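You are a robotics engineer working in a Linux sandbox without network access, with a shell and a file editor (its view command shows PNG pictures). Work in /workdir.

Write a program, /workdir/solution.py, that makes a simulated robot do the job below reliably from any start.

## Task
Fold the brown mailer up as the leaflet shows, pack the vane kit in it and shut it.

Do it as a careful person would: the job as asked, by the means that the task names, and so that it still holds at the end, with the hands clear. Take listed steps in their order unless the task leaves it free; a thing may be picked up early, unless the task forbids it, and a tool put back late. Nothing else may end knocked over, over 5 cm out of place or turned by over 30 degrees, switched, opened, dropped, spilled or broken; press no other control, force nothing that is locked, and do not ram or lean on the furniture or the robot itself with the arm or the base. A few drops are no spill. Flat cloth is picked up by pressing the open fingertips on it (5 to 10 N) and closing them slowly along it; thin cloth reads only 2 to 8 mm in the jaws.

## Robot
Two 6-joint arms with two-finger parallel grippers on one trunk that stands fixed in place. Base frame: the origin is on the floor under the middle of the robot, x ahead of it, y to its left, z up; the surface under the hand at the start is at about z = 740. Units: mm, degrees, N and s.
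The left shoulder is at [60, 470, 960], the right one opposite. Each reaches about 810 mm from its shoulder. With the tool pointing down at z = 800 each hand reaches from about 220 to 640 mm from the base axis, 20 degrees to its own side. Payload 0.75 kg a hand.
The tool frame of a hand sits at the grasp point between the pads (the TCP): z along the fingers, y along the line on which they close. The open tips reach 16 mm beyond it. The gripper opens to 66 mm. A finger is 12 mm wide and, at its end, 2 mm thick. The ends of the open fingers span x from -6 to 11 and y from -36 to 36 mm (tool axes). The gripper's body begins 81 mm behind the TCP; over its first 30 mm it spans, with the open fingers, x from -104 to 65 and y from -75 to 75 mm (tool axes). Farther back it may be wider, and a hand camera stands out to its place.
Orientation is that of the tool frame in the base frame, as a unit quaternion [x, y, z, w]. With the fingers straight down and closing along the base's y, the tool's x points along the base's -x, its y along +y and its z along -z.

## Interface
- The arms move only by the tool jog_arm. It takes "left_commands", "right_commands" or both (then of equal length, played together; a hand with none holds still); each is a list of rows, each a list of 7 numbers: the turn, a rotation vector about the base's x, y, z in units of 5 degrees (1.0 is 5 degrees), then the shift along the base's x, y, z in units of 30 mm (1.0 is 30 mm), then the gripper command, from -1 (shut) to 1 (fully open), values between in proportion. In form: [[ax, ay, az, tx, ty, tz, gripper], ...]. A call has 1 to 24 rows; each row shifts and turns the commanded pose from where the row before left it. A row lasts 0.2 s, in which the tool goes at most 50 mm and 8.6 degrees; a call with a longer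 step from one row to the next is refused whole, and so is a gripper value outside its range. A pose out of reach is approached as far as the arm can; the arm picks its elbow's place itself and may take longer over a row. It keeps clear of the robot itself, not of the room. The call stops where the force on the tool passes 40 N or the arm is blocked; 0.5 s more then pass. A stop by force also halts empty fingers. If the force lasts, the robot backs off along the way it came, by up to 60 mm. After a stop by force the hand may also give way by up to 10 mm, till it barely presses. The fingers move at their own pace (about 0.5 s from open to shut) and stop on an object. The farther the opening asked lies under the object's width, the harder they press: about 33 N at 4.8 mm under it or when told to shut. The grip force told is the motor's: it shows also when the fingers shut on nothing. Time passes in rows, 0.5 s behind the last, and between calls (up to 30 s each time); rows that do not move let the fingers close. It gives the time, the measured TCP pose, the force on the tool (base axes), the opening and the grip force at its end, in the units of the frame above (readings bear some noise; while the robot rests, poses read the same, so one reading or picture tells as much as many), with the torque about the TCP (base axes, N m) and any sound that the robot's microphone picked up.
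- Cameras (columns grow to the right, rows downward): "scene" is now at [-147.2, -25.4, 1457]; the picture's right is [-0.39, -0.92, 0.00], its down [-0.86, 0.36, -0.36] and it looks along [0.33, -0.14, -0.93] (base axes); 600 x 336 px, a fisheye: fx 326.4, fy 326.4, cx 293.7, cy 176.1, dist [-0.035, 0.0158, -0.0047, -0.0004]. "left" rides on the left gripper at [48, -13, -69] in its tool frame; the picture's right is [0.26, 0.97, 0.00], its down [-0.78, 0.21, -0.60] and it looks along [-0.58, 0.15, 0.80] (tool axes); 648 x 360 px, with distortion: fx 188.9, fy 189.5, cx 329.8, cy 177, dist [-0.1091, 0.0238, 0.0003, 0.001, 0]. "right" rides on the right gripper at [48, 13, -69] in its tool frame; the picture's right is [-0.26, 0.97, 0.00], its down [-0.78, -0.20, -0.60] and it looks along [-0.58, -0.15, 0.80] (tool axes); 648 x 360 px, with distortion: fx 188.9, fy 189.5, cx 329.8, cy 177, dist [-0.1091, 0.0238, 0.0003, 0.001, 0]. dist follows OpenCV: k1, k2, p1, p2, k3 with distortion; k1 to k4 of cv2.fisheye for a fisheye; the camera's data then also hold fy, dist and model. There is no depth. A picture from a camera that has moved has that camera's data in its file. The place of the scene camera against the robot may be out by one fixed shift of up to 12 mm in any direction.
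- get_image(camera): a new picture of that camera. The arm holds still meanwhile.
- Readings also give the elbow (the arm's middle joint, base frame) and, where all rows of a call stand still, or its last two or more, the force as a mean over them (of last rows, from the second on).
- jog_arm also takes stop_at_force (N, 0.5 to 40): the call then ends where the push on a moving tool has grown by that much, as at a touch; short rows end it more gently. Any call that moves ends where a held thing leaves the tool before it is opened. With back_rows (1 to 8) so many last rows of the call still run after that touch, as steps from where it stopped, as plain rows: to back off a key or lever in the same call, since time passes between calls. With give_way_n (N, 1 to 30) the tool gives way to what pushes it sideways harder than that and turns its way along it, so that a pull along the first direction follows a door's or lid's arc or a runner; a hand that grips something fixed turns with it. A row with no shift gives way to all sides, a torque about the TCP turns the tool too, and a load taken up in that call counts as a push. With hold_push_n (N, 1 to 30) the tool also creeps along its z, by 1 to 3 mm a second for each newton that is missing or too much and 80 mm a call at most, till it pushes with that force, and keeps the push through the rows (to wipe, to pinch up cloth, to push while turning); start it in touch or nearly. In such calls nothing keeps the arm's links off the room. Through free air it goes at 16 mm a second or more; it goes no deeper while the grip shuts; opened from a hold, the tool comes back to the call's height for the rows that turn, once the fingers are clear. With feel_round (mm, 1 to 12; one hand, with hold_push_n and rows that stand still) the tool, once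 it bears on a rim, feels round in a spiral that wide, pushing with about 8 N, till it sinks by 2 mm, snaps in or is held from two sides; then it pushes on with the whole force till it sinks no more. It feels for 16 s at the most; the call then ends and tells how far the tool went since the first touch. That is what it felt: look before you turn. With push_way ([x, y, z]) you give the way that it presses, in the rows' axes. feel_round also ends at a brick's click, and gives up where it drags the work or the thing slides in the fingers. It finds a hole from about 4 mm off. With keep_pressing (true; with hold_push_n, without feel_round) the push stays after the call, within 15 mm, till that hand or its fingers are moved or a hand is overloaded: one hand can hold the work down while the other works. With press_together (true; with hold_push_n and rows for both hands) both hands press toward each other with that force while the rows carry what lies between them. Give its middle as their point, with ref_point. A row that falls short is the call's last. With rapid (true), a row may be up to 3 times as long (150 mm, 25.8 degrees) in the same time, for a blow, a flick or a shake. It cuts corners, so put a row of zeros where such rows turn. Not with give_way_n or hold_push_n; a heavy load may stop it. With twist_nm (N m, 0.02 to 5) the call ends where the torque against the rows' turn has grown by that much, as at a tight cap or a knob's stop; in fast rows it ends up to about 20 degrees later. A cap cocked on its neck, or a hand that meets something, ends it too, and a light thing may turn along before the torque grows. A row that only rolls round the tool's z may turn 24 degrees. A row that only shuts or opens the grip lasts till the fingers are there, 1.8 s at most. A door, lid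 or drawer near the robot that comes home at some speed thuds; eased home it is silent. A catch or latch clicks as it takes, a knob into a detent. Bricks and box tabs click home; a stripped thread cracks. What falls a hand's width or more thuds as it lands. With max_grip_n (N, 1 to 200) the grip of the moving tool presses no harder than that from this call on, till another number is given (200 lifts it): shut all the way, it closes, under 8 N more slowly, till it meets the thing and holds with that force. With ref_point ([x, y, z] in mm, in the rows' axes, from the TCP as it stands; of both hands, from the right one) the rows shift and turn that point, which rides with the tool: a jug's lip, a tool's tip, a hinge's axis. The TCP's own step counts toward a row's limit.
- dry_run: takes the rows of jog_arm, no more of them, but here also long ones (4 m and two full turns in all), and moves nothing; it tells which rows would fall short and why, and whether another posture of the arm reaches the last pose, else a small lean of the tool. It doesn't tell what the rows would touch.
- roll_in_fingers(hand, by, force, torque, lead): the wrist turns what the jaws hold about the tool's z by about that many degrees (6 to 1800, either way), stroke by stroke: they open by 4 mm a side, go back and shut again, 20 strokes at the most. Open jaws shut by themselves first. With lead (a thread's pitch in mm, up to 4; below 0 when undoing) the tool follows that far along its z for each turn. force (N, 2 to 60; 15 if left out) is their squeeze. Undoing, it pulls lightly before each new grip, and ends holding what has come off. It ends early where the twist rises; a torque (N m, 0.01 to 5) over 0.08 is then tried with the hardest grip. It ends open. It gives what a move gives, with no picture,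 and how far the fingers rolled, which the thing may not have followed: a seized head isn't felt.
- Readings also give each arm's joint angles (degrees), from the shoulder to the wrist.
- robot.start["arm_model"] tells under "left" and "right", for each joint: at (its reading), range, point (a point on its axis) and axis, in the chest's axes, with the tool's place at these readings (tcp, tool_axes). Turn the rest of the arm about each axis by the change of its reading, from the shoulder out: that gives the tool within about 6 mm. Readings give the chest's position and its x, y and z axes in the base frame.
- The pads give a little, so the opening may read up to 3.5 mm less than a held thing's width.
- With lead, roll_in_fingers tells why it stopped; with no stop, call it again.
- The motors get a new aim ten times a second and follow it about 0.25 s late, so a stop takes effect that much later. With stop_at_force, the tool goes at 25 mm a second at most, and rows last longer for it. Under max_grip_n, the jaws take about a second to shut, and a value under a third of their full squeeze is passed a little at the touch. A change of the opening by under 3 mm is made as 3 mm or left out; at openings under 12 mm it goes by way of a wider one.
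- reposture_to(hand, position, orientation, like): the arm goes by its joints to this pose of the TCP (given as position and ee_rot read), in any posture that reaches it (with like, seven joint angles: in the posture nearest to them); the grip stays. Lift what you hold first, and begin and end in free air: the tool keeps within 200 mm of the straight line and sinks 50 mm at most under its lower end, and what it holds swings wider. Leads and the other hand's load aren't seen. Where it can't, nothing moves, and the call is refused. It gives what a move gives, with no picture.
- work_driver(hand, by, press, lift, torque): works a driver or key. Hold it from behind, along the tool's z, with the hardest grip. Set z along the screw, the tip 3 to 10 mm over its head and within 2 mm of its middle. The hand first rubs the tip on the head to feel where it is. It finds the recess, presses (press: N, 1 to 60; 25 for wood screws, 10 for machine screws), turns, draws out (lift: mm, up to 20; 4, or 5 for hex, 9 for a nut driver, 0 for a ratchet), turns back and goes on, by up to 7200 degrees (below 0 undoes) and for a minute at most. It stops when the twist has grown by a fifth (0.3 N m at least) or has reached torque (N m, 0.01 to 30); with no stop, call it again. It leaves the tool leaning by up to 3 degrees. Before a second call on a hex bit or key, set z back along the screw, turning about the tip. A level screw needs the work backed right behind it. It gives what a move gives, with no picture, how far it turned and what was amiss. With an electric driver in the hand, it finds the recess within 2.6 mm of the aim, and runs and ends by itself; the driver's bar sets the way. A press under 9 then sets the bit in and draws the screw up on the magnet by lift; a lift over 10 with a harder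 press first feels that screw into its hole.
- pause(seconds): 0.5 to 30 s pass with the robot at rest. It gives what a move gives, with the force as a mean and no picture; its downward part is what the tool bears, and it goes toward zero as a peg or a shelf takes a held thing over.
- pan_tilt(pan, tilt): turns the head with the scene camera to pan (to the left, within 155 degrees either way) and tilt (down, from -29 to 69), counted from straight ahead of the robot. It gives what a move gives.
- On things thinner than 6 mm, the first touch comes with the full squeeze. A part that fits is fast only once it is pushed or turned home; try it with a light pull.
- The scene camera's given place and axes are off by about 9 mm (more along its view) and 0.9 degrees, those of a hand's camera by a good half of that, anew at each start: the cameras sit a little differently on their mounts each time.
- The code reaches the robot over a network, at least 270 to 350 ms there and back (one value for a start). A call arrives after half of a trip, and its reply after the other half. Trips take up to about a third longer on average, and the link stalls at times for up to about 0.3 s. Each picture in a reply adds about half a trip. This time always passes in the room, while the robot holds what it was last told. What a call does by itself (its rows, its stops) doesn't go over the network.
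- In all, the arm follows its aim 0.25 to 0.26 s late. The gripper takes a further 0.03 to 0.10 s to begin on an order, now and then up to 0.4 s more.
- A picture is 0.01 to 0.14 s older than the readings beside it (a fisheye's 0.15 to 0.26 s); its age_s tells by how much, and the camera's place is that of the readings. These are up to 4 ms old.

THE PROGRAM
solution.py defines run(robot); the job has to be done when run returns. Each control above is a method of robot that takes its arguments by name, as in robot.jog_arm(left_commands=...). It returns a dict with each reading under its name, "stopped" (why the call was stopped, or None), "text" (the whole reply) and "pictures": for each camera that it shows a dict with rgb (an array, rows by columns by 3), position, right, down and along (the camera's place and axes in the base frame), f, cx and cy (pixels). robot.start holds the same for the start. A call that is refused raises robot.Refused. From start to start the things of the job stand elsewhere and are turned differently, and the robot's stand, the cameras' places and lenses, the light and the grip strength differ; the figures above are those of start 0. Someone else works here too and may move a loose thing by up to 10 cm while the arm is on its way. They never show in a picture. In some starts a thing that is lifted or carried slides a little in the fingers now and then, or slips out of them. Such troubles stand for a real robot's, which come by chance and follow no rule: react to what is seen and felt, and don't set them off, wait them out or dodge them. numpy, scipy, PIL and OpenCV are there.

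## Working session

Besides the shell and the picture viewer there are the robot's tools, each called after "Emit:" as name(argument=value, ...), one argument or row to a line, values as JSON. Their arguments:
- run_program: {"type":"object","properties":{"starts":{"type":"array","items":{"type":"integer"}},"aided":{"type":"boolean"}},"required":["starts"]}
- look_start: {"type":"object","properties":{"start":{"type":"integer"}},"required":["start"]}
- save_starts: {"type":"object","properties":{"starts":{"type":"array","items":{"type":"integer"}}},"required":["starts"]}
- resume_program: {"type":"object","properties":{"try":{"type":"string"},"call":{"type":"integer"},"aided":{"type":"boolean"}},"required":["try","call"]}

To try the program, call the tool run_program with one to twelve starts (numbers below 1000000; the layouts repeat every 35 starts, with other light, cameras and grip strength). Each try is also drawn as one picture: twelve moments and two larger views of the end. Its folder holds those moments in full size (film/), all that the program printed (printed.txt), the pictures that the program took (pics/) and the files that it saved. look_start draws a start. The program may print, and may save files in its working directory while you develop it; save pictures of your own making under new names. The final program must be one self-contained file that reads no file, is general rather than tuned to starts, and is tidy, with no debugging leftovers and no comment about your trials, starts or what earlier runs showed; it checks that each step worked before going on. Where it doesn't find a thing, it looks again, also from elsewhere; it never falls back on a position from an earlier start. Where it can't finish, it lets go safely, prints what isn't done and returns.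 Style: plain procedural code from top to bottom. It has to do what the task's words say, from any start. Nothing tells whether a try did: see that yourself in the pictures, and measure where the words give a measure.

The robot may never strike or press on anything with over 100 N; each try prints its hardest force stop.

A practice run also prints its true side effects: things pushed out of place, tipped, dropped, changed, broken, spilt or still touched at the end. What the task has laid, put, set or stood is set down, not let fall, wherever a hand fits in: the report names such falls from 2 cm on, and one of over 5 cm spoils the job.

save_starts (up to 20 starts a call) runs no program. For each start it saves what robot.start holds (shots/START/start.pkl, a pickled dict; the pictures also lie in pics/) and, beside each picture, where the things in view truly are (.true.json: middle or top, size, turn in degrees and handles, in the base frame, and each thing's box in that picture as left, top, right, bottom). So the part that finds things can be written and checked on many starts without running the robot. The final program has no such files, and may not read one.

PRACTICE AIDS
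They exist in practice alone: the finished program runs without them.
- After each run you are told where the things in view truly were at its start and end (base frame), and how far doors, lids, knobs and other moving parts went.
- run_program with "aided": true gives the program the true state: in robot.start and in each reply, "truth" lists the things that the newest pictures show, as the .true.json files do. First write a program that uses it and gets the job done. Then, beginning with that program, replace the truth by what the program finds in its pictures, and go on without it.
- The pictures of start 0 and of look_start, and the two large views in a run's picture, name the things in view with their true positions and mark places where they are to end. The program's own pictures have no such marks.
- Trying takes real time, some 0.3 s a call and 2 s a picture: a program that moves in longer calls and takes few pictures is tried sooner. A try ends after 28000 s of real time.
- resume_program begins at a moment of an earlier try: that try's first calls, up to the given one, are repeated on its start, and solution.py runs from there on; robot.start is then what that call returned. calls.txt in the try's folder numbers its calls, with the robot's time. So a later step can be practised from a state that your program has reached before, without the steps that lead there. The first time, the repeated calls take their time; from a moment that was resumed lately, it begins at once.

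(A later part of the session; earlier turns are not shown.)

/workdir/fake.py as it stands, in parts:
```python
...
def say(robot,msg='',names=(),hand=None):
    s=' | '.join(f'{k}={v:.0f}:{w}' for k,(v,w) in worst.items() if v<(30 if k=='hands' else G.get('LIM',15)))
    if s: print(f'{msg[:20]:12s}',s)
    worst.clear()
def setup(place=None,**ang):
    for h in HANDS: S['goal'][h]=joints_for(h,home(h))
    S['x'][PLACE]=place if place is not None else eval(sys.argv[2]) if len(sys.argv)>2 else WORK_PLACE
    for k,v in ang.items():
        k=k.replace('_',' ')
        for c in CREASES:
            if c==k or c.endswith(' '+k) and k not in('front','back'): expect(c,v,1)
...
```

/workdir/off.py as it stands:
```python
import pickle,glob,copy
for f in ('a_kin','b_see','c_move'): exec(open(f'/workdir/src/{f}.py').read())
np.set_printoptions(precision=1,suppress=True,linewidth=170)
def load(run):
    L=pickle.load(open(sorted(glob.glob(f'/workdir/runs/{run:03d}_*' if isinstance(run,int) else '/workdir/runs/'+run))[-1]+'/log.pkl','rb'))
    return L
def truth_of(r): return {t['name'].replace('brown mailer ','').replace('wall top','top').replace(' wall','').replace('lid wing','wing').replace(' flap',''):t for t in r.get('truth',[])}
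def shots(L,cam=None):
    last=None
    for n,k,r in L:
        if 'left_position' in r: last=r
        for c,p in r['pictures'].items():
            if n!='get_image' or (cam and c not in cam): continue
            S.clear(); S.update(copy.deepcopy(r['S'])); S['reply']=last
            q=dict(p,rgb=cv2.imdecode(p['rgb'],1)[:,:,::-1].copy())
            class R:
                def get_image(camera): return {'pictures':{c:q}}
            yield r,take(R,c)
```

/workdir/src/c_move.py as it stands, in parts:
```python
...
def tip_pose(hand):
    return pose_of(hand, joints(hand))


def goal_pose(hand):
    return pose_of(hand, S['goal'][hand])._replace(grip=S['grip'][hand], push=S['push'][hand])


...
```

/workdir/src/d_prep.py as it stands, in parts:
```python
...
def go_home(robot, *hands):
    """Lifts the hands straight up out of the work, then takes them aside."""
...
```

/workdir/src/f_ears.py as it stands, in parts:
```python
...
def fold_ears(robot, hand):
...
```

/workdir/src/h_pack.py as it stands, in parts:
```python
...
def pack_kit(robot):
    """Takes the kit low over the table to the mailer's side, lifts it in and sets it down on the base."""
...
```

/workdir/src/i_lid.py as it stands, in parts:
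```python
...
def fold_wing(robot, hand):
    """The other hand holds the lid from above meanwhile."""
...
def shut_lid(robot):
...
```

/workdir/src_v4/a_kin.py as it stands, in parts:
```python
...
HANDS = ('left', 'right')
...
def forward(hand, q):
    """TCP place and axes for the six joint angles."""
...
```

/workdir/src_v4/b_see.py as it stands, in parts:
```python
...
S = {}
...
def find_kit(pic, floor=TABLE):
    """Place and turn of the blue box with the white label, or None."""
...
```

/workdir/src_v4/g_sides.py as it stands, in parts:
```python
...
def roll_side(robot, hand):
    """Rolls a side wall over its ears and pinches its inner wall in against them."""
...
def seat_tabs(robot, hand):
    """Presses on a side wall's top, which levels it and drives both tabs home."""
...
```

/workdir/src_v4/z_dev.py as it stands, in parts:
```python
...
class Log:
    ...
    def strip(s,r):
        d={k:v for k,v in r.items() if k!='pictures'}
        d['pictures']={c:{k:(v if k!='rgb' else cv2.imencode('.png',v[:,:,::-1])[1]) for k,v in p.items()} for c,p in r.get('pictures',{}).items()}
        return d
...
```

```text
truly, at the end (base frame, mm): brown mailer middle [379.0, 5.0, 741.0], turned -86.0 degrees; vane kit middle [376.0, 12.0, 756.0], turned -97.0 degrees; brown mailer left wall top middle [373.0, 90.0, 795.0], turned to 86.7 degrees (shut 90.0, open 0.0); brown mailer right wall top middle [384.0, -80.0, 795.0], turned to 86.0 degrees (shut 90.0, open 0.0); brown mailer left outer wall middle [373.0, 94.0, 768.0], turned to 89.5 degrees (shut 90.0, open 0.0); brown mailer left lid wing middle [374.0, 82.0, 773.0], turned to 91.3 degrees (shut 90.0, open 0.0); brown mailer right front ear middle [354.0, -82.0, 767.0], turned to 89.4 degrees (shut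 90.0, open 0.0); brown mailer right inner wall middle [384.0, -76.0, 769.0], turned to 93.3 degrees (shut 90.0, open 0.0); brown mailer right lid wing middle [384.0, -71.0, 773.0], turned to 91.3 degrees (shut 90.0, open 0.0); brown mailer right back ear middle [414.0, -78.0, 766.0], turned to 89.5 degrees (shut 90.0, open 0.0); brown mailer lid middle [379.0, 5.0, 792.0], turned to 91.3 degrees (shut 90.0, open 0.0); brown mailer front wall middle [326.0, 2.0, 768.0], turned to 89.2 degrees (shut 90.0, open 0.0); brown mailer tuck flap middle [329.0, 2.0, 767.0], turned to 88.2 degrees (shut 90.0, open 0.0); brown mailer back wall middle [431.0, 9.0, 768.0], turned to 91.2 degrees (shut 90.0, open 0.0)
truly, parts that move: brown mailer left front ear turns from 90 (shut) to 0 (open) degrees: -0 at the start, -40.2 to 172 on the way, 89.5 at the end; brown mailer front wall turns from 90 (shut) to 0 (open) degrees: 0 at the start, 0 to 151.4 on the way, 89.2 at the end; brown mailer left outer wall turns from 90 (shut) to 0 (open) degrees: -0 at the start, -0.1 to 90.5 on the way, 89.5 at the end; brown mailer left lid wing turns from 90 (shut) to 0 (open) degrees: 0 at the start, 0 to 172 on the way, 91.3 at the end; brown mailer lid turns from 90 (shut) to 0 (open) degrees: -0 at the start, -37.6 to 91.3 on the way, 91.3 at the end; brown mailer left wall top turns from 90 (shut) to 0 (open) degrees: 0 at the start, -0.2 to 98.1 on the way, 86.7 at the end; brown mailer left back ear turns from 90 (shut) to 0 (open) degrees: 0 at the start, -25.3 to 172 on the way, 90 at the end; brown mailer back wall turns from 90 (shut) to 0 (open) degrees: -0 at the start, -0.1 to 145.5 on the way, 91.2 at the end
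The mailer is folded, packed and shut.

start 53: the program ran to its end; ended at 1041 s after 497 calls; force stops 0; side effects: none; picture: runs/076_start53/film.png
truly, at the start (base frame, mm): brown mailer middle [258.0, 177.0, 741.0], turned -127.0 degrees; vane kit middle [347.0, -116.0, 753.0], turned 18.0 degrees; brown mailer inside top [261.0, 175.0, 743.0], turned -127.0 degrees; brown mailer right lid wing middle [326.0, 6.0, 741.0], turned to 0.0 degrees (shut 90.0, open 0.0); brown mailer lid middle [383.0, 83.0, 741.0], turned to -0.0 degrees (shut 90.0, open 0.0); brown mailer tuck flap middle [442.0, 39.0, 741.0], turned to -0.0 degrees (shut 90.0, open 0.0); brown mailer right back ear middle [256.0, 44.0, 741.0], turned to 0.0 degrees (shut 90.0, open 0.0); brown mailer back wall middle [321.0, 130.0, 741.0], turned to -0.0 degrees (shut 90.0, open 0.0); brown mailer left wall top middle [345.0, 293.0, 741.0], turned to 0.0 degrees (shut 90.0, open 0.0); brown mailer left inner wall middle [362.0, 317.0, 741.0], turned to 0.0 degrees (shut 90.0, open 0.0); brown mailer left outer wall middle [327.0, 269.0, 741.0], turned to -0.0 degrees (shut 90.0, open 0.0); brown mailer left lid wing middle [441.0, 160.0, 741.0], turned to 0.0 degrees (shut 90.0, open 0.0); brown mailer left back ear middle [385.0, 217.0, 741.0], turned to 0.0 degrees (shut 90.0, open 0.0); brown mailer left front ear middle [260.0, 310.0, 741.0], turned to -0.0 degrees (shut 90.0, open 0.0); brown mailer right outer wall middle [189.0, 85.0, 741.0], turned to -0.0 degrees (shut 90.0, open 0.0); brown mailer front wall middle [195.0, 224.0, 741.0], turned to 0.0 degrees (shut 90.0, open 0.0)
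truly, at the end (base frame, mm): brown mailer middle [370.0, 4.0, 741.0], turned -89.0 degrees; vane kit middle [372.0, 1.0, 756.0], turned -95.0 degrees; brown mailer left wall top middle [369.0, 89.0, 795.0], turned to 86.6 degrees (shut 90.0, open 0.0); brown mailer right wall top middle [372.0, -82.0, 795.0], turned to 86.7 degrees (shut 90.0, open 0.0); brown mailer left outer wall middle [369.0, 92.0, 768.0], turned to 89.5 degrees (shut 90.0, open 0.0); brown mailer right front ear middle [342.0, -82.0, 767.0], turned to 89.4 degrees (shut 90.0, open 0.0); brown mailer left lid wing middle [369.0, 80.0, 773.0], turned to 91.0 degrees (shut 90.0, open 0.0); brown mailer right outer wall middle [372.0, -85.0, 768.0], turned to 89.5 degrees (shut 90.0, open 0.0); brown mailer right inner wall middle [372.0, -78.0, 769.0], turned to 92.6 degrees (shut 90.0, open 0.0); brown mailer right lid wing middle [372.0, -73.0, 773.0], turned to 91.1 degrees (shut 90.0, open 0.0); brown mailer right back ear middle [401.0, -81.0, 766.0], turned to 89.5 degrees (shut 90.0, open 0.0); brown mailer lid middle [371.0, 4.0, 792.0], turned to 91.4 degrees (shut 90.0, open 0.0); brown mailer front wall middle [317.0, 3.0, 768.0], turned to 89.2 degrees (shut 90.0, open 0.0); brown mailer tuck flap middle [320.0, 3.0, 767.0], turned to 88.1 degrees (shut 90.0, open 0.0); leaflet middle [653.0, 188.0, 873.0], turned -88.0 degrees; brown mailer back wall middle [422.0, 5.0, 768.0], turned to 91.2 degrees (shut 90.0, open 0.0)
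truly, parts that move: brown mailer right lid wing turns from 90 (shut) to 0 (open) degrees: 0 at the start, -12.1 to 172 on the way, 91.1 at the end; brown mailer lid turns from 90 (shut) to 0 (open) degrees: -0 at the start, -40.9 to 91.4 on the way, 91.4 at the end; brown mailer tuck flap turns from 90 (shut) to 0 (open) degrees: -0 at the start, -0 to 124.6 on the way, 88.1 at the end; brown mailer right back ear turns from 90 (shut) to 0 (open) degrees: 0 at the start, -20.7 to 172 on the way, 89.5 at the end; brown mailer back wall turns from 90 (shut) to 0 (open) degrees: -0 at the start, -0.1 to 144.5 on the way, 91.2 at the end; brown mailer left wall top turns from 90 (shut) to 0 (open) degrees: 0 at the start, -0.2 to 96.4 on the way, 86.6 at the end; brown mailer left inner wall turns from 90 (shut) to 0 (open) degrees: 0 at the start, 0 to 109.8 on the way, 92.6 at the end; brown mailer left outer wall turns from 90 (shut) to 0 (open) degrees: -0 at the start, -0.1 to 90.5 on the way, 89.5 at the end
[180] raise_back: the back wall has sprung back
[376] fold_wing: right hand out of reach, approached as far as the arm can: row 2 (row 
The mailer is folded, packed and shut.

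start 54: the program ran to its end; ended at 1067 s after 483 calls; force stops 0; side effects: none; picture: runs/076_start54/film.png
truly, at the start (base frame, mm): brown mailer middle [346.0, 269.0, 741.0], turned -40.0 degrees; vane kit middle [415.0, -43.0, 753.0], turned 64.0 degrees; brown mailer inside top [348.0, 272.0, 743.0], turned -40.0 degrees; brown mailer left back ear middle [314.0, 398.0, 741.0], turned to 0.0 degrees (shut 90.0, open 0.0); brown mailer left lid wing middle [374.0, 451.0, 741.0], turned to 0.0 degrees (shut 90.0, open 0.0); brown mailer right front ear middle [378.0, 140.0, 741.0], turned to -0.0 degrees (shut 90.0, open 0.0); brown mailer back wall middle [397.0, 329.0, 741.0], turned to -0.0 degrees (shut 90.0, open 0.0); brown mailer lid middle [447.0, 388.0, 741.0], turned to -0.0 degrees (shut 90.0, open 0.0); brown mailer left outer wall middle [258.0, 343.0, 741.0], turned to -0.0 degrees (shut 90.0, open 0.0); brown mailer left wall top middle [235.0, 362.0, 741.0], turned to 0.0 degrees (shut 90.0, open 0.0); brown mailer front wall middle [295.0, 209.0, 741.0], turned to 0.0 degrees (shut 90.0, open 0.0); brown mailer left inner wall middle [213.0, 381.0, 741.0], turned to 0.0 degrees (shut 90.0, open 0.0); brown mailer tuck flap middle [494.0, 444.0, 741.0], turned to -0.0 degrees (shut 90.0, open 0.0); brown mailer right outer wall middle [433.0, 194.0, 741.0], turned to -0.0 degrees (shut 90.0, open 0.0); brown mailer right wall top middle [456.0, 175.0, 741.0], turned to 0.0 degrees (shut 90.0, open 0.0); brown mailer left front ear middle [213.0, 279.0, 741.0], turned to -0.0 degrees (shut 90.0, open 0.0)
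truly, at the end (base frame, mm): brown mailer middle [378.0, 0.0, 741.0], turned -88.0 degrees; vane kit middle [379.0, -3.0, 756.0], turned 86.0 degrees; brown mailer left wall top middle [375.0, 85.0, 795.0], turned to 86.4 degrees (shut 90.0, open 0.0); brown mailer right wall top middle [381.0, -85.0, 795.0], turned to 87.1 degrees (shut 90.0, open 0.0); brown mailer left outer wall middle [375.0, 88.0, 768.0], turned to 89.5 degrees (shut 90.0, open 0.0); brown mailer right front ear middle [351.0, -86.0, 767.0], turned to 89.4 degrees (shut 90.0, open 0.0); brown mailer right outer wall middle [381.0, -89.0, 768.0], turned to 89.5 degrees (shut 90.0, open 0.0); brown mailer left lid wing middle [375.0, 76.0, 773.0], turned to 91.6 degrees (shut 90.0, open 0.0); brown mailer right inner wall middle [381.0, -82.0, 769.0], turned to 92.1 degrees (shut 90.0, open 0.0); brown mailer right lid wing middle [381.0, -77.0, 773.0], turned to 90.0 degrees (shut 90.0, open 0.0); brown mailer right back ear middle [410.0, -84.0, 766.0], turned to 89.5 degrees (shut 90.0, open 0.0); brown mailer lid middle [378.0, 0.0, 792.0], turned to 91.3 degrees (shut 90.0, open 0.0); brown mailer front wall middle [325.0, -2.0, 768.0], turned to 89.2 degrees (shut 90.0, open 0.0); brown mailer tuck flap middle [328.0, -2.0, 767.0], turned to 88.2 degrees (shut 90.0, open 0.0); brown mailer back wall middle [430.0, 2.0, 768.0], turned to 91.3 degrees (shut 90.0, open 0.0)
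truly, parts that move: brown mailer left back ear turns from 90 (shut) to 0 (open) degrees: 0 at the start, -22.8 to 172 on the way, 90 at the end; brown mailer left lid wing turns from 90 (shut) to 0 (open) degrees: 0 at the start, -0.4 to 172 on the way, 91.6 at the end; brown mailer right front ear turns from 90 (shut) to 0 (open) degrees: -0 at the start, -29.2 to 172 on the way, 89.4 at the end; brown mailer back wall turns from 90 (shut) to 0 (open) degrees: -0 at the start, -0.1 to 145.5 on the way, 91.3 at the end; brown mailer lid turns from 90 (shut) to 0 (open) degrees: -0 at the start, -42 to 91.3 on the way, 91.3 at the end; brown mailer left outer wall turns from 90 (shut) to 0 (open) degrees: -0 at the start, -0.1 to 90.5 on the way, 89.5 at the end; brown mailer left wall top turns from 90 (shut) to 0 (open) degrees: 0 at the start, -0.2 to 97.3 on the way, 86.4 at the end; brown mailer front wall turns from 90 (shut) to 0 (open) degrees: 0 at the start, 0 to 148.9 on the way, 89.2 at the end
The mailer is folded, packed and shut.

start 56: the program ran to its end; ended at 1030 s after 486 calls; force stops 0; side effects: none; picture: runs/076_start56/film.png
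truly, at the start (base frame, mm): brown mailer middle [342.0, 123.0, 741.0], turned -51.0 degrees; vane kit middle [236.0, -52.0, 753.0], turned -120.0 degrees; brown mailer inside top [345.0, 126.0, 743.0], turned -51.0 degrees; brown mailer right front ear middle [350.0, -10.0, 741.0], turned to -0.0 degrees (shut 90.0, open 0.0); brown mailer front wall middle [281.0, 73.0, 741.0], turned to 0.0 degrees (shut 90.0, open 0.0); brown mailer right outer wall middle [415.0, 34.0, 741.0], turned to -0.0 degrees (shut 90.0, open 0.0); brown mailer tuck flap middle [521.0, 268.0, 741.0], turned to -0.0 degrees (shut 90.0, open 0.0); brown mailer left lid wing middle [404.0, 297.0, 741.0], turned to 0.0 degrees (shut 90.0, open 0.0); brown mailer right wall top middle [433.0, 10.0, 741.0], turned to 0.0 degrees (shut 90.0, open 0.0); brown mailer right inner wall middle [452.0, -12.0, 741.0], turned to 0.0 degrees (shut 90.0, open 0.0); brown mailer lid middle [464.0, 222.0, 741.0], turned to -0.0 degrees (shut 90.0, open 0.0); brown mailer left back ear middle [335.0, 256.0, 741.0], turned to 0.0 degrees (shut 90.0, open 0.0); brown mailer left front ear middle [214.0, 158.0, 741.0], turned to -0.0 degrees (shut 90.0, open 0.0); brown mailer back wall middle [404.0, 173.0, 741.0], turned to -0.0 degrees (shut 90.0, open 0.0); brown mailer right back ear middle [470.0, 88.0, 741.0], turned to 0.0 degrees (shut 90.0, open 0.0); brown mailer right lid wing middle [525.0, 147.0, 741.0], turned to 0.0 degrees (shut 90.0, open 0.0)
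truly, at the end (base frame, mm): brown mailer middle [377.0, -12.0, 741.0], turned -90.0 degrees; vane kit middle [376.0, -7.0, 756.0], turned -103.0 degrees; brown mailer right wall top middle [377.0, -97.0, 795.0], turned to 86.8 degrees (shut 90.0, open 0.0); brown mailer left wall top middle [377.0, 74.0, 795.0], turned to 86.0 degrees (shut 90.0, open 0.0); brown mailer right outer wall middle [377.0, -100.0, 768.0], turned to 89.5 degrees (shut 90.0, open 0.0); brown mailer right front ear middle [347.0, -97.0, 767.0], turned to 89.4 degrees (shut 90.0, open 0.0); brown mailer right inner wall middle [377.0, -93.0, 769.0], turned to 92.4 degrees (shut 90.0, open 0.0); brown mailer right lid wing middle [377.0, -89.0, 773.0], turned to 90.2 degrees (shut 90.0, open 0.0); brown mailer left outer wall middle [377.0, 77.0, 768.0], turned to 89.5 degrees (shut 90.0, open 0.0); brown mailer right back ear middle [406.0, -97.0, 766.0], turned to 89.5 degrees (shut 90.0, open 0.0); brown mailer left lid wing middle [377.0, 65.0, 773.0], turned to 91.0 degrees (shut 90.0, open 0.0); brown mailer lid middle [377.0, -12.0, 792.0], turned to 91.3 degrees (shut 90.0, open 0.0); brown mailer front wall middle [324.0, -12.0, 768.0], turned to 89.2 degrees (shut 90.0, open 0.0); brown mailer tuck flap middle [327.0, -12.0, 767.0], turned to 88.2 degrees (shut 90.0, open 0.0); brown mailer back wall middle [429.0, -12.0, 768.0], turned to 91.3 degrees (shut 90.0, open 0.0)
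truly, parts that move: brown mailer right front ear turns from 90 (shut) to 0 (open) degrees: -0 at the start, -34.9 to 172 on the way, 89.4 at the end; brown mailer front wall turns from 90 (shut) to 0 (open) degrees: 0 at the start, 0 to 150.1 on the way, 89.2 at the end; brown mailer right outer wall turns from 90 (shut) to 0 (open) degrees: -0 at the start, -0 to 90.5 on the way, 89.5 at the end; brown mailer tuck flap turns from 90 (shut) to 0 (open) degrees: -0 at the start, -0.8 to 123.9 on the way, 88.2 at the end; brown mailer left lid wing turns from 90 (shut) to 0 (open) degrees: 0 at the start, 0 to 172 on the way, 91 at the end; brown mailer right wall top turns from 90 (shut) to 0 (open) degrees: 0 at the start, -0.2 to 98.8 on the way, 86.8 at the end; brown mailer right inner wall turns from 90 (shut) to 0 (open) degrees: 0 at the start, 0 to 107.1 on the way, 92.4 at the end; brown mailer lid turns from 90 (shut) to 0 (open) degrees: -0 at the start, -40.2 to 91.3 on the way, 91.3 at the end
The mailer is folded, packed and shut.

start 57: the program ran to its end; ended at 1033 s after 497 calls; force stops 1, the hardest at 40 N; side effects: none; picture: runs/076_start57/film.png
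truly, at the start (base frame, mm): brown mailer middle [343.0, 30.0, 741.0], turned -55.0 degrees; vane kit middle [328.0, -270.0, 753.0], turned 95.0 degrees; brown mailer inside top [346.0, 32.0, 743.0], turned -55.0 degrees; brown mailer back wall middle [408.0, 75.0, 741.0], turned to -0.0 degrees (shut 90.0, open 0.0); brown mailer left outer wall middle [277.0, 124.0, 741.0], turned to -0.0 degrees (shut 90.0, open 0.0); brown mailer left back ear middle [344.0, 162.0, 741.0], turned to 0.0 degrees (shut 90.0, open 0.0); brown mailer left wall top middle [259.0, 148.0, 741.0], turned to 0.0 degrees (shut 90.0, open 0.0); brown mailer front wall middle [279.0, -16.0, 741.0], turned to 0.0 degrees (shut 90.0, open 0.0); brown mailer left front ear middle [218.0, 73.0, 741.0], turned to -0.0 degrees (shut 90.0, open 0.0); brown mailer lid middle [471.0, 120.0, 741.0], turned to -0.0 degrees (shut 90.0, open 0.0); brown mailer left inner wall middle [243.0, 172.0, 741.0], turned to 0.0 degrees (shut 90.0, open 0.0); brown mailer left lid wing middle [416.0, 199.0, 741.0], turned to 0.0 degrees (shut 90.0, open 0.0); brown mailer right back ear middle [469.0, -13.0, 741.0], turned to 0.0 degrees (shut 90.0, open 0.0); brown mailer right outer wall middle [410.0, -64.0, 741.0], turned to -0.0 degrees (shut 90.0, open 0.0); brown mailer right front ear middle [342.0, -103.0, 741.0], turned to -0.0 degrees (shut 90.0, open 0.0); brown mailer right lid wing middle [527.0, 42.0, 741.0], turned to 0.0 degrees (shut 90.0, open 0.0)
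truly, at the end (base frame, mm): brown mailer middle [378.0, 0.0, 741.0], turned -90.0 degrees; vane kit middle [380.0, -2.0, 756.0], turned 80.0 degrees; brown mailer left wall top middle [379.0, 85.0, 795.0], turned to 85.9 degrees (shut 90.0, open 0.0); brown mailer right wall top middle [378.0, -86.0, 795.0], turned to 86.7 degrees (shut 90.0, open 0.0); brown mailer left outer wall middle [379.0, 88.0, 768.0], turned to 89.5 degrees (shut 90.0, open 0.0); brown mailer right front ear middle [348.0, -85.0, 767.0], turned to 89.4 degrees (shut 90.0, open 0.0); brown mailer right outer wall middle [378.0, -89.0, 768.0], turned to 89.5 degrees (shut 90.0, open 0.0); brown mailer left lid wing middle [379.0, 76.0, 773.0], turned to 91.4 degrees (shut 90.0, open 0.0); brown mailer right inner wall middle [378.0, -82.0, 769.0], turned to 92.5 degrees (shut 90.0, open 0.0); brown mailer right lid wing middle [379.0, -77.0, 773.0], turned to 91.0 degrees (shut 90.0, open 0.0); brown mailer lid middle [379.0, 0.0, 792.0], turned to 91.3 degrees (shut 90.0, open 0.0); brown mailer front wall middle [326.0, 0.0, 768.0], turned to 89.2 degrees (shut 90.0, open 0.0); brown mailer tuck flap middle [329.0, 0.0, 767.0], turned to 88.2 degrees (shut 90.0, open 0.0); brown mailer back wall middle [430.0, 0.0, 768.0], turned to 91.2 degrees (shut 90.0, open 0.0)
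truly, parts that move: brown mailer back wall turns from 90 (shut) to 0 (open) degrees: -0 at the start, -0.1 to 145.2 on the way, 91.2 at the end; brown mailer left outer wall turns from 90 (shut) to 0 (open) degrees: -0 at the start, -0.1 to 90.5 on the way, 89.5 at the end; brown mailer left back ear turns from 90 (shut) to 0 (open) degrees: 0 at the start, -24.3 to 172 on the way, 89.5 at the end; brown mailer left wall top turns from 90 (shut) to 0 (open) degrees: 0 at the start, -0.1 to 97.6 on the way, 85.9 at the end; brown mailer front wall turns from 90 (shut) to 0 (open) degrees: 0 at the start, 0 to 151.2 on the way, 89.2 at the end; brown mailer left front ear turns from 90 (shut) to 0 (open) degrees: -0 at the start, -39.4 to 172 on the way, 89.6 at the end; brown mailer lid turns from 90 (shut) to 0 (open) degrees: -0 at the start, -40.3 to 91.4 on the way, 91.3 at the end; brown mailer left inner wall turns from 90 (shut) to 0 (open) degrees: 0 at the start, 0 to 110.6 on the way, 93.3 at the end
[60] get_ready: stopped in row 18 (left hand): the force on the tool passed its limit 
The mailer is folded, packed and shut.
```

```bash
cd /workdir; python3 sm.py 76_43 345 372 2>&1 | cut -c1-170; python3 sm.py 76_51 30 40 K | cut -c1-170
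```

```text
== 076_start43
345 pack_kit:16 M382,-5,-85 r[10 6 15] lag[2 3 1] F[2 -2 5] w56.1 
346 pack_kit:18 M392,-7,-83 r[9 -25 80] lag[1 0 -5] F[-5 3 -1] w56.4 
347 pack_kit:19 lift_off:3 M392,-7,-83 l[-99 -7 63] lag[0 -2 -5] F[2 3 -4] w60.0 
348 pack_kit:19 lift_off:4 M392,-7,-83 l[-139 -7 115] lag[0 -2 -4] F[2 3 -3] w60.0 
349 survey:2 go_home:5 M392,-7,-83 l[-140 -8 127] lag[-1 -3 -3] F[0 1 -4] w60.0 r[7 -24 128] lag[-1 1 -2] F[0 0 -2] w56.4 
350 go_home:6 travel:13 M392,-7,-83 l[-311 -51 232] lag[-1 0 2] F[2 4 1] w66.0 r[311 -47 235] lag[0 0 5] F[-2 4 0] w66.0 
351 pack_kit:20 survey:6 M392,-7,-83 scene est[388.5 -7.3 -83.9] 0.91
352 pack_kit:21 look_for_kit:2 M392,-7,-83 scene est[388.5 -7.3 -83.9] >fold_wing ('right',)
353 fold_wing:7 survey:6 M392,-7,-83 scene est[390.5 -8.2 -83.7] 0.91
354 fold_wing:10 travel:13 M392,-7,-83 l[-29 53 222] lag[-1 -2 -1] F[-4 -4 -1] w43.5 
355 fold_wing:11 look:4 M392,-7,-83 left est[390.8 -8.3 -83.7] 0.91
356 fold_wing:13 M392,-7,-83 l[11 58 142] lag[-1 1 -1] F[-6 -5 -1] w36.3 
357 fold_wing:15 M393,-7,-83 l[12 57 142] lag[0 -1 -1] F[-5 -4 1] w1.8 
358 fold_wing:17 M393,-7,-83 l[12 57 141] lag[0 0 -2] F[-4 -3 8] w1.8 
359 fold_flap:4 travel:13 M393,-7,-83 r[140 125 167] lag[2 0 12] F[1 -8 3] w54.0 
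360 fold_flap:5 look:4 M393,-7,-83 right est[393.3 -6.8 -83.6] 0.93
361 fold_wing:21 fold_flap:7 M393,-7,-83 r[131 119 140] lag[33 10 28] F[1 -1 2] w54.0 TROUBLE right hand out of reach, approached as far as the arm can: row 2 (row 2: joi
362 draw_back:11 M393,-7,-83 l[10 54 134] lag[-3 -1 -7] F[-5 -4 -1] w21.6 
363 draw_back:11 M393,-7,-83 r[130 120 140] lag[-1 0 0] F[1 -4 1] w66.0 
364 draw_back:13 lift_off:3 M393,-7,-83 r[141 126 166] lag[-1 1 19] F[1 -11 3] w66.0 
365 draw_back:13 lift_off:4 M393,-7,-83 r[169 130 202] lag[-2 2 24] F[0 -1 1] w66.0 
366 draw_back:13 lift_off:3 M393,-7,-83 l[5 54 139] lag[-3 0 -17] F[8 6 0] w21.6 
367 draw_back:13 lift_off:4 M393,-7,-83 l[-6 55 187] lag[-3 1 -17] F[-1 0 -2] w21.6 
368 draw_back:15 go_home:5 M393,-7,-83 l[-6 57 196] lag[-2 2 -8] F[3 2 -2] w21.6 r[170 130 197] lag[-2 2 20] F[0 -1 2] w66.0 
369 go_home:6 travel:13 M393,-7,-83 l[-321 -28 233] lag[1 -1 3] F[3 3 0] w66.0 r[292 -96 227] lag[-3 1 -3] F[-1 5 1] w66.0 
370 draw_back:17 reposture:3 M393,-7,-83 
371 draw_back:17 reposture:3 M393,-7,-83 >fold_wing ('right',)
372 fold_wing:7 survey:6 M393,-7,-83 scene est[392.3 -8.4 -83.5] 0.92
== 076_start51
30 travel:11 reposture:3 M435,238,-41 K441,51,753,147/0 
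31 go_home:6 travel:13 M435,238,-41 K441,51,753,147/0 l[-123 -16 226] lag[0 -1 -4] F[3 1 -2] w65.9 r[281 -487 226] lag[-1 -2 -4] F[0 0 -3] w65.9 
32 clear_table:4 look_for_kit:2 M435,238,-41 K441,51,753,147/0 scene est[433.6 241.1 -40.8] 
33 clear_table:7 travel:13 M435,238,-41 K441,51,753,147/0 r[131 -138 86] lag[-1 -2 -4] F[1 -5 2] w65.9 
34 get_ready:6 clear_table:8 M435,238,-41 K441,51,753,147/0 right est[433.6 241.1 -40.8] 
35 clear_table:3 go_home:5 M435,238,-41 K441,51,753,147/0 r[130 -139 119] lag[-2 -2 -11] F[0 -1 -3] w65.9 
36 go_home:6 travel:13 M435,238,-41 K441,51,753,147/0 r[281 -484 234] lag[-1 1 4] F[0 5 0] w65.9 
37 clear_table:4 look_for_kit:2 M435,238,-41 K441,51,753,147/0 scene est[433.6 241.1 -40.8] 
38 clear_table:7 travel:13 M435,238,-41 K441,51,753,147/0 r[133 -138 87] lag[1 -1 -3] F[0 -6 1] w65.9 
39 get_ready:6 clear_table:8 M435,238,-41 K441,51,753,147/0 right est[433.6 241.1 -40.8] 
40 clear_table:3 go_home:5 M435,238,-41 K441,51,753,147/0 r[131 -138 120] lag[-1 -2 -10] F[0 -1 -3] w65.9 
```

```bash
cd /workdir && cat > t_kit51.py <<'E'
from off import *
L=load('076_start51'); ims=[]
for r,p in shots(L):
    if 32<=r['n']<=36:
        print(r['n'],p['name'],find_kit(p)); ims.append(cv2.resize(p['rgb'][:,:,::-1],(648,360)))
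cv2.imwrite('v/k.png',np.hstack(ims[:2]))
E
python3 t_kit51.py
```

```text
32 scene [444.3  51.4 -34.4]
34 right None
```

View /workdir/v/k.png

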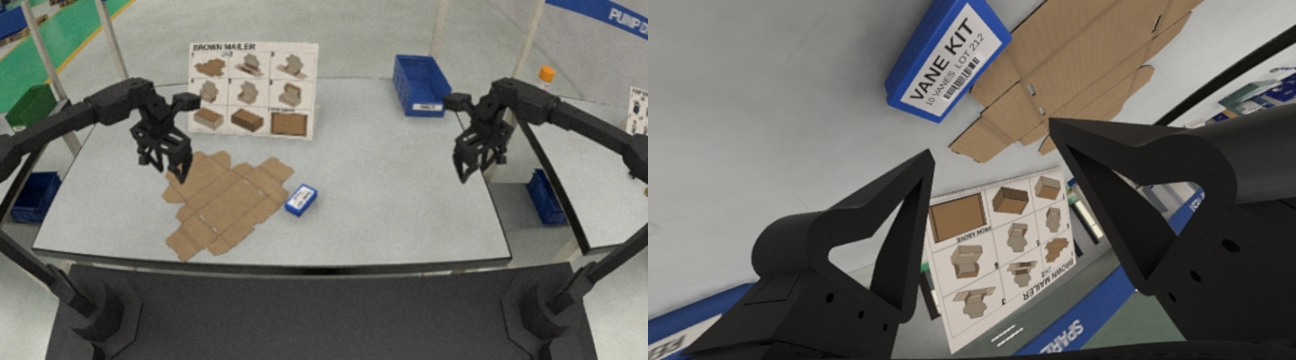

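```bash
cd /workdir && cat fake.py; python3 - <<'E'
import pickle
L=pickle.load(open('/workdir/runs/076_start43/log.pkl','rb'))
print([j['range'] for j in L[0][2]['arm_model']['right']['joints']] if 'joints' in L[0][2]['arm_model']['right'] else L[0][2]['arm_model']['right'])
r=[e[2] for e in L if e[2].get('n')==361][0]; print(r['right_joint angles'], r['text'][:600])
E
```

```text
"""python3 fake.py eN.py [x0]: plays main() on a perfect robot, and lists the tightest spots per function."""
import sys,glob
from clear import *
import clear
G=clear.__dict__
for f in sorted(glob.glob('/workdir/src/[d-y]_*.py')): exec(compile(open(f).read(),'SRC','exec'),G)
exec(open(sys.argv[1]).read(),G)
globals().update({k:v for k,v in G.items() if k not in globals()})
worst={}
def place():
    f=sys._getframe(); out=[]
    while f:
        if f.f_code.co_filename=='SRC': out.append(f'{f.f_code.co_name}:{f.f_lineno-f.f_code.co_firstlineno}')
        f=f.f_back
    return ' '.join(out[::-1][-2:])
def note(k,v,what=''):
    if v<worst.get(k,(1e9,))[0]: worst[k]=(v,what+'@'+place())
def inspect(moving):
    C={h:cloud(goal_pose(h),S['grip'][h]) for h in HANDS}
    M=mailer_cloud(dict(zip(CREASES,S['x'][ANGLES])),4.)
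    M={n:v for n,v in M.items() if v[:,2].max()>746}
    g=gaps({k:v[::2] for k,v in C['left'].items()},C['right'],40) if np.linalg.norm(goal_pose('left').place-goal_pose('right').place)<350 else []
    if g: note('hands',g[0][0],g[0][1]+'/'+g[0][2])
    for h in moving:
        q=S['goal'][h]; p,_=forward(h,q)
        note(h[0]+'.joint',min(175-abs(q[3]),175-abs(q[5]),126-q[4],q[4]+105,3*(70-q[1]),2*(q[2]-2)),str(q.round().astype(int)))
        note(h[0]+'.sing',abs(q[4])*1.5)
        for k,v in C[h].items():
            note(h[0]+'.chest',chest(v)+15,k)
            if k not in('tip','finger'): note(h[0]+'.table',v[:,2].min()-742+5,k)
        g=gaps({k:v[::2] for k,v in C[h].items() if k not in('tip','finger')},M,20)
        if g: note(h[0]+'.box',g[0][0]+5,g[0][1]+'/'+g[0][2])
def go(robot,left=None,right=None,step=25.,rest=0,**o):
    paths={h:[goal_pose(h)]+list(p) for h,p in zip(HANDS,(left,right)) if p}
    for i in range(1,max(len(p) for p in paths.values())):
        legs={h:(p[min(i,len(p))-1],p[min(i,len(p)-1)]) for h,p in paths.items()}
        n=1+int(max(max(np.linalg.norm(b.place-a.place)/20,np.linalg.norm(rotvec(b.axes@a.axes.T))/8) for a,b in legs.values()))
        for t in np.arange(1,n+1)/n:
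            for h,(a,b) in legs.items():
                want=between(a,b,t); S['goal'][h]=joints_for(h,want,S['goal'][h]); S['push'][h]=b.push
                if np.linalg.norm(goal_pose(h).place-want.place)>1: note(h[0]+'.reach',-1)
                if b.grip is not None: S['grip'][h]=b.grip if a.grip is None else a.grip+(b.grip-a.grip)*t
            inspect(paths)
    S['reply']=dict(S['reply'])
    for h in paths: S['reply'][h+'_gripper_force']=0; S['reply'][h+'_ft_force']=-S['push'][h]*1.8; S['reply'][h+'_gripper_width']=max(33*(1+S['grip'][h]),G.get('WIDTH',0))
def reposture(robot,hand,q):
    a=S['goal'][hand].copy()
    for t in np.linspace(0,1,12): S['goal'][hand]=a+(q-a)*t; inspect([hand])
    worst.pop(hand[0]+'.sing',None)
def say(robot,msg='',names=(),hand=None):
    s=' | '.join(f'{k}={v:.0f}:{w}' for k,(v,w) in worst.items() if v<(30 if k=='hands' else G.get('LIM',15)))
    if s: print(f'{msg[:20]:12s}',s)
    worst.clear()
def setup(place=None,**ang):
    for h in HANDS: S['goal'][h]=joints_for(h,home(h))
    S['x'][PLACE]=place if place is not None else eval(sys.argv[2]) if len(sys.argv)>2 else WORK_PLACE
    for k,v in ang.items():
        k=k.replace('_',' ')
        for c in CREASES:
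            if c==k or c.endswith(' '+k) and k not in('front','back'): expect(c,v,1)
nop=lambda *a,**k: 1.0
class R:
    truth={}; n=0
    def __getattr__(s,n): return lambda **k: S['reply']
G.update(setup=setup,local=nop,look_for_kit=lambda r:np.array([476,-335,-155.]),find_kit=lambda *a:np.array([476,-335,-155.]),find_mount=nop,go=go,reposture=reposture,say=say,take=nop,track=nop,find_bend=nop,feel=nop,bear_down=nop,settle=nop,joints=lambda h:S['goal'][h],print=lambda *a:0,show=print)
G['main'](R()); say(None,'end')
{'at': [53.37, 23.79, 0.0, 69.03, 0.03, 88.04, 53.24], 'range': [[-175.0, 175.0], [-104.0, 70.0], [0.0, 0.0], [2.0, 178.0], [-175.0, 175.0], [-105.0, 126.0], [-175.0, 175.0]], 'point': [[60.0, -470.0, -48.1], [60.0, -470.0, 0.0], [60.0, -470.0, 0.0], [164.7, -329.2, 250.5], [283.9, -168.9, 240.6], [343.5, -88.7, 235.7], [342.5, -89.9, 131.0]], 'axis': [[0.0, 0.0, 1.0], [-0.8025, 0.5967, 0.0], [0.0, 0.0, 0.0], [-0.8025, 0.5967, 0.0], [0.596, 0.8015, -0.0492], [-0.8024, 0.5967, 0.0006], [-0.0094, -0.0117, -0.9999]], 'slides': [False, False, False, False, False, False, False], 'tcp': [341.7, -91.1, 36.0], 'tool_axes': [[-1.0, -0.0013, 0.0087], [-0.0014, 0.9999, -0.0117], [-0.0086, -0.0117, -0.9999]]}
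[18.1, 69.3, 0.0, 24.9, 61.8, 99.8, -102.0] time_s: 751.0
left_position: [450.4, -4.6, 899.5]
left_ee_rot: [0.655, 0.735, -0.128, 0.118]
left_ft_force: [-3.7, 4.8, 7.4]
left_torque: [-0.13, -0.05, -0.01]
left_gripper_width: 1.8
left_gripper_force: 28.0
left_joint angles: [46.2, 48.5, 0.0, 46.7, 14.3, 70.6, -40.3]
left_elbow: [243.0, 278.9, 1114.1]
right_position: [538.5, -131.4, 897.9]
right_ee_rot: [0.75, -0.404, -0.452, -0.265]
right_ft_force: [-0.7, -0.9, 2.2]
right_torque: [0.02, 0.08, 0.05]
right_gripper_width: 54.0
right_gripper_force: 0.1
right_joint angles: [18.1, 69.3, 0.0, 24.9, 61.8, 99.8, -102.0]
right_elbow: [347.0, -376.1,
```

```bash
cd /workdir && cat > f5.py <<'E'
WIDTH=2.5
LIM=12
def main(robot):
    global survey, square_up, is_packed, look, width, is_shut, bring_back, strayed
    def survey(robot,*a): go_home(robot)
    bring_back=lambda r:0; strayed=lambda *a:False
    w0=width
    setup(front=90,back=90)
    for h in HANDS[::-1]: fold_ears(robot,h); say(robot,'ears '+h)
    for h in HANDS:
        width=lambda h:20
        roll_side(robot,h); say(robot,'side '+h); width=w0
        try: seat_tabs(robot,h)
        except Trouble: say(robot,'tabs '+h)
    r=[True,False]; is_packed=lambda k:r.pop()
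    pack_kit(robot); say(robot,'kit')
    for h in HANDS[::-1]: fold_wing(robot,h); say(robot,'wing '+h)
    shut_lid(robot); say(robot,'lid')
E
for p in "[398,15,-81]" "[398,-15,-99]" "[358,-15,-81]" "[358,15,-99]" "[378,0,-90]"; do echo "## $p"; python3 fake.py f5.py "$p" 2>&1 | python3 -c "
import sys
for l in sys.stdin:
    k=[x for x in l[13:].strip().split(' | ') if 'box' not in x and 'table' not in x]
    if k: print(l[:13],' | '.join(k))"; done
```

```text
## [398,15,-81]
ears right    r.joint=-44:[  26   85   11   48   95 -102]@fold_ears:6 fold_flap:7 | r.reach=-1:@fold_ears:6 fold_flap:4
ears left     l.joint=11:[ -48   28  136 -134   33  164]@fold_ears:6 fold_flap:7 | l.chest=-6:rail@fold_ears:6 fold_flap:7
wing right    r.joint=-27:[ 24  79  11  61 101 -97]@fold_wing:21 fold_flap:7 | r.reach=-1:@fold_wing:21 fold_flap:4
lid           r.joint=6:[ 48  68  11  13  90 -50]@shut_lid:14 lower_lid:5 | r.reach=-1:@shut_lid:7 bend_tuck:6
## [398,-15,-99]
ears right    r.joint=11:[  48   28  136  134   33 -164]@fold_ears:6 fold_flap:7 | r.chest=-6:rail@fold_ears:6 fold_flap:7
ears left     l.joint=-44:[-26  85  11 -48  95 102]@fold_ears:6 fold_flap:7 | l.reach=-1:@fold_ears:6 fold_flap:4
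wing left     l.joint=-27:[-24  79  11 -61 101  97]@fold_wing:21 fold_flap:7 | l.reach=-1:@fold_wing:21 fold_flap:4
## [358,-15,-81]
ears right    r.joint=12:[  25   66   49   48   82 -117]@fold_ears:6 fold_flap:7
ears left     l.chest=-46:rail@fold_ears:6 fold_flap:7
side left     l.chest=9:motor@roll_side:10 raise_side:12
lid           r.chest=7:motor@shut_lid:14 lower_lid:2
## [358,15,-99]
ears right    r.chest=-46:rail@fold_ears:6 fold_flap:7
ears left     l.joint=12:[-25  66  49 -48  82 117]@fold_ears:6 fold_flap:7
side right    r.chest=9:motor@roll_side:10 raise_side:12
lid           r.chest=4:motor@shut_lid:7 bend_tuck:17
## [378,0,-90]
```

```bash
cd /workdir && python3 sm.py 76_45 514 527 L,T,lw,rw 2>&1 | cut -c1-150; python3 sm.py 76_48 490 503 L,T,lw,rw 2>&1 | cut -c1-150;  python3 sm.py 76_49 454 467 L,T,lw,rw 2>&1 | cut -c1-150
```

```text
== 076_start45
514 lower_lid:2 travel:13 L-17 T75 lw90 rw92 M383,-7,-85 r[-16 19 198] lag[-1 -3 -9] F[-5 7 0] w65.9 
515 lower_lid:3 look:4 L-17 T75 lw90 rw92 M383,-7,-85 right est[393.3 -9.8 -84. ] L-16 T74 lw91 rw92 0.94
516 shut_lid:14 lower_lid:5 L-17 T75 lw90 rw92 M383,-7,-85 r[-14 58 129] lag[1 1 1] F[8 -7 -1] w65.9 
517 shut_lid:14 lower_lid:8 L42 T75 lw90 rw92 M382,-7,-85 r[-15 -30 108] lag[0 3 2] F[0 2 4] w65.9 
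518 lower_lid:9 settle:11 L44 T75 lw90 rw92 M382,-7,-85 r[-15 -32 107] lag[0 2 0] F[-2 5 2] w65.9 
519 shut_lid:14 lower_lid:11 L42 T86 lw90 rw92 M382,-8,-85 r[-18 -21 107] lag[-3 0 6] F[4 -5 2] w51.1 
520 shut_lid:14 lower_lid:11 L50 T98 lw90 rw92 M382,-8,-85 r[-18 -21 98] lag[-3 -6 1] F[-4 3 3] w41.4 
521 shut_lid:14 lower_lid:11 L52 T110 lw90 rw92 M382,-8,-85 r[-18 -20 95] lag[-3 -6 1] F[2 0 1] w36.9 STOP stopped in row 2 (right hand): the held thi
522 shut_lid:14 lower_lid:11 L48 T115 lw90 rw92 M383,-7,-85 r[-18 -17 100] lag[-3 -3 6] F[-2 1 2] w33.2 
523 shut_lid:14 lower_lid:11 L53 T115 lw90 rw92 M383,-7,-85 r[-19 -21 91] lag[-4 -1 10] F[-5 3 1] w34.4 
524 shut_lid:14 lower_lid:11 L57 T115 lw90 rw92 M383,-7,-85 r[-19 -23 86] lag[-4 0 12] F[-3 3 2] w34.6 
525 shut_lid:14 lower_lid:11 L63 T111 lw90 rw92 M383,-8,-85 r[-18 -26 78] lag[-3 -1 11] F[-2 1 2] w37.2 
526 shut_lid:14 lower_lid:13 L39 T81 lw90 rw92 M386,-6,-85 r[-20 -17 116] lag[-5 4 15] F[5 -5 0] w50.5 TROUBLE the tuck flap does not go in
527 draw_back:11 L38 T80 lw93 rw92 M387,-8,-86 l[-81 3 71] lag[6 7 10] F[-1 0 -3] w65.9 
== 076_start48
490 lower_lid:3 look:4 L-17 T75 lw91 rw90 M390,-8,-83 right est[393. -7.7 -83.1] L-17 T74 lw93 rw90 0.93
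491 shut_lid:14 lower_lid:5 L-17 T75 lw91 rw90 M390,-8,-83 r[-15 55 130] lag[0 -2 2] F[7 -7 -1] w65.6 
492 shut_lid:14 lower_lid:8 L38 T74 lw91 rw90 M390,-8,-83 r[-17 -28 113] lag[-2 6 6] F[-1 2 4] w66.0 
493 lower_lid:9 settle:11 L48 T74 lw91 rw90 M390,-8,-83 r[-17 -35 104] lag[-2 -1 -3] F[-3 6 2] w66.0 
494 lower_lid:9 settle:11 L48 T74 lw91 rw90 M390,-8,-83 r[-14 -36 105] lag[1 -2 -2] F[-6 7 0] w66.0 
495 shut_lid:14 lower_lid:11 L43 T89 lw91 rw90 M390,-8,-83 r[-18 -22 107] lag[-3 -1 5] F[6 -5 1] w51.2 
496 shut_lid:14 lower_lid:11 L51 T103 lw91 rw90 M390,-8,-83 r[-18 -22 98] lag[-3 -7 0] F[-6 3 2] w40.0 
497 shut_lid:14 lower_lid:11 L55 T116 lw91 rw90 M390,-8,-83 r[-17 -21 93] lag[-2 -8 0] F[0 0 3] w34.0 STOP stopped in row 2 (right hand): the held thi
498 shut_lid:14 lower_lid:11 L51 T115 lw91 rw90 M390,-8,-83 r[-17 -20 98] lag[-2 -6 4] F[1 -2 -1] w34.0 
499 shut_lid:14 lower_lid:11 L56 T114 lw91 rw90 M395,-8,-81 r[-17 -19 91] lag[-2 0 9] F[-4 3 2] w34.0 
500 shut_lid:14 lower_lid:11 L59 T114 lw91 rw90 M394,-8,-81 r[-17 -21 85] lag[-2 1 10] F[-4 3 1] w36.0 
501 shut_lid:14 lower_lid:11 L64 T112 lw91 rw90 M394,-8,-81 r[-17 -24 78] lag[-2 1 11] F[-3 1 4] w36.4 
502 shut_lid:14 lower_lid:13 L38 T82 lw91 rw90 M394,-7,-81 r[-21 -17 117] lag[-6 4 16] F[4 -5 0] w51.6 TROUBLE the tuck flap does not go in
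503 draw_back:11 L38 T82 lw92 rw90 M395,-8,-82 l[-81 0 67] lag[5 4 6] F[-1 0 -2] w65.6 
== 076_start49
454 lower_lid:3 look:4 L-17 T75 lw92 rw91 M402,-20,-88 right est[397. -15.9 -87.5] L-17 T74 lw93 rw92 0.94
455 shut_lid:14 lower_lid:5 L-17 T75 lw92 rw91 M402,-20,-88 r[-16 60 129] lag[-1 2 1] F[6 -7 -2] w65.6 
456 shut_lid:14 lower_lid:8 L43 T75 lw92 rw91 M402,-20,-88 r[-13 -30 107] lag[2 4 1] F[-2 3 4] w65.9 
457 lower_lid:9 settle:11 L44 T75 lw92 rw91 M402,-20,-88 r[-13 -31 106] lag[2 3 0] F[-1 5 2] w65.9 
458 lower_lid:9 settle:11 L46 T75 lw92 rw91 M402,-20,-88 r[-15 -34 106] lag[0 -1 0] F[0 3 1] w65.9 
459 shut_lid:14 lower_lid:11 L44 T90 lw92 rw91 M402,-20,-88 r[-18 -22 107] lag[-3 -1 6] F[4 -4 2] w48.1 
460 shut_lid:14 lower_lid:11 L52 T100 lw92 rw91 M402,-20,-88 r[-19 -23 97] lag[-4 -8 0] F[-4 3 2] w41.0 
461 shut_lid:14 lower_lid:11 L56 T112 lw92 rw91 M402,-20,-88 r[-19 -23 92] lag[-4 -10 -1] F[-1 1 3] w34.0 STOP stopped in row 2 (right hand): the held
462 shut_lid:14 lower_lid:11 L50 T109 lw92 rw91 M402,-20,-88 r[-20 -21 101] lag[-5 -8 7] F[0 1 0] w33.8 
463 shut_lid:14 lower_lid:11 L57 T110 lw92 rw91 M403,-20,-88 r[-22 -26 92] lag[-7 -6 10] F[-4 2 1] w33.8 
464 shut_lid:14 lower_lid:11 L60 T110 lw92 rw91 M403,-20,-88 r[-22 -28 86] lag[-7 -5 11] F[-5 3 1] w35.1 
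465 shut_lid:14 lower_lid:11 L63 T110 lw92 rw91 M403,-20,-87 r[-22 -29 80] lag[-7 -3 14] F[-1 0 3] w37.0 
466 shut_lid:14 lower_lid:13 L40 T81 lw92 rw91 M404,-20,-87 r[-22 -18 118] lag[-7 3 16] F[4 -3 0] w50.5 TROUBLE the tuck flap does not go in
467 draw_back:11 L40 T81 lw92 rw91 M405,-20,-88 l[-81 1 71] lag[5 6 10] F[0 0 -2] w65.9 
```

```bash
cd /workdir && cat > t_slip.py <<'E'
from off import *
for d in sorted(glob.glob('runs/07[0-6]_*')):
    L=pickle.load(open(d+'/log.pkl','rb')); L=[e for e in L if 'left_position' in e[2] and 'where' in e[2]]
    for i,(n,k,r) in enumerate(L[:-1]):
        if r['stopped'] and 'held thing' in r['stopped']:
            h='left' if 'left hand' in r['stopped'] else 'right'
            def lag(r):
                S.clear(); S.update(r['S']); S['reply']=r
                return np.round(tip_pose(h).place-goal_pose(h).place), np.round(np.array(r[h+'_position'])-forward(h,S['sent'][h])[0])
            print(d[5:],r['n'],r['where'][-1],len(k[h+'_commands']),r['stopped'][:18],*[lag(L[j][2])[1] for j in (i-1,i,i+1,i+2)])
            last=r
print(last['stopped']); print([l for l in last['text'].splitlines() if ':' not in l[:22]])
E
python3 t_slip.py
```

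```text
074_start44 282 roll_side:12 4 stopped in row 4 ( [-1. -3. -3.] [ 1. -3. -1.] [ 0. -3. -1.] [ -2.  -2. -13.]
074_start47 143 break_front:21 14 stopped in row 14  [ -5.   5. -15.] [-3.  5. -7.] [-0.  2. -2.] [-0.  1. -1.]
074_start47 356 roll_side:12 4 stopped in row 4 ( [-0. -4. -4.] [-0. -3. -1.] [ 1. -2. -0.] [-2. -0. -9.]
074_start55 119 break_front:23 9 stopped in row 1 ( [-2.  2. -5.] [ 14. -29. -26.] [-3. -1. -7.] [ -3.   4. -11.]Traceback (most recent call last):
  File "/workdir/t_slip.py", line 10, in <module>
    print(d[5:],r['n'],r['where'][-1],len(k[h+'_commands']),r['stopped'][:18],*[lag(L[j][2])[1] for j in (i-1,i,i+1,i+2)])
                                          ~^^^^^^^^^^^^^^^
KeyError: 'right_commands'
```

```bash
cd /workdir && sed -i "s/h='left' if 'left hand' in r\['stopped'\] else 'right'/h='left' if 'left_commands' in k else 'right'/; s/07\[0-6\]/07[5-6]/" t_slip.py && python3 t_slip.py | cut -c1-700
```

```text
075_start38 527 draw_back:12 3 stopped in row 2 ( [-3. -9. 16.] [ -5.   2. -11.] [ -5.   2. -11.] [ -5.   2. -10.]
076_start45 351 pinch_side:8 2 stopped in row 2 ( [ 2.  4. -1.] [-1.  4. -3.] [ 1.  4. -2.] [  0.   5. -13.]
076_start45 521 lower_lid:11 2 stopped in row 2 ( [ -5.  -1. -18.] [ -5.  -1. -17.] [ -3.  -1. -12.] [ 0.  0. -7.]
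076_start48 497 lower_lid:11 2 stopped in row 2 ( [ -7.   0. -19.] [ -8.  -1. -20.] [ -6.  -1. -15.] [ 0.  0. -8.]
076_start49 461 lower_lid:11 2 stopped in row 2 ( [ -2.  -4. -21.] [ -4.  -4. -22.] [ -2.  -3. -13.] [ 0. -1. -8.]
076_start52 334 pinch_side:8 2 stopped in row 2 ( [ 2. -5. -1.] [ 2. -5. -2.] [ 1. -5. -1.] [ 4. -3.  4.]
stopped in row 2 (right hand): the held thing left the tool; the commanded pose is now the measured one
["right joints allow a turn about the tool's z of: [240.0, -100.0]", 'stopped in row 2 (right hand): the held thing left the tool; the commanded pose is now the measured one']
```

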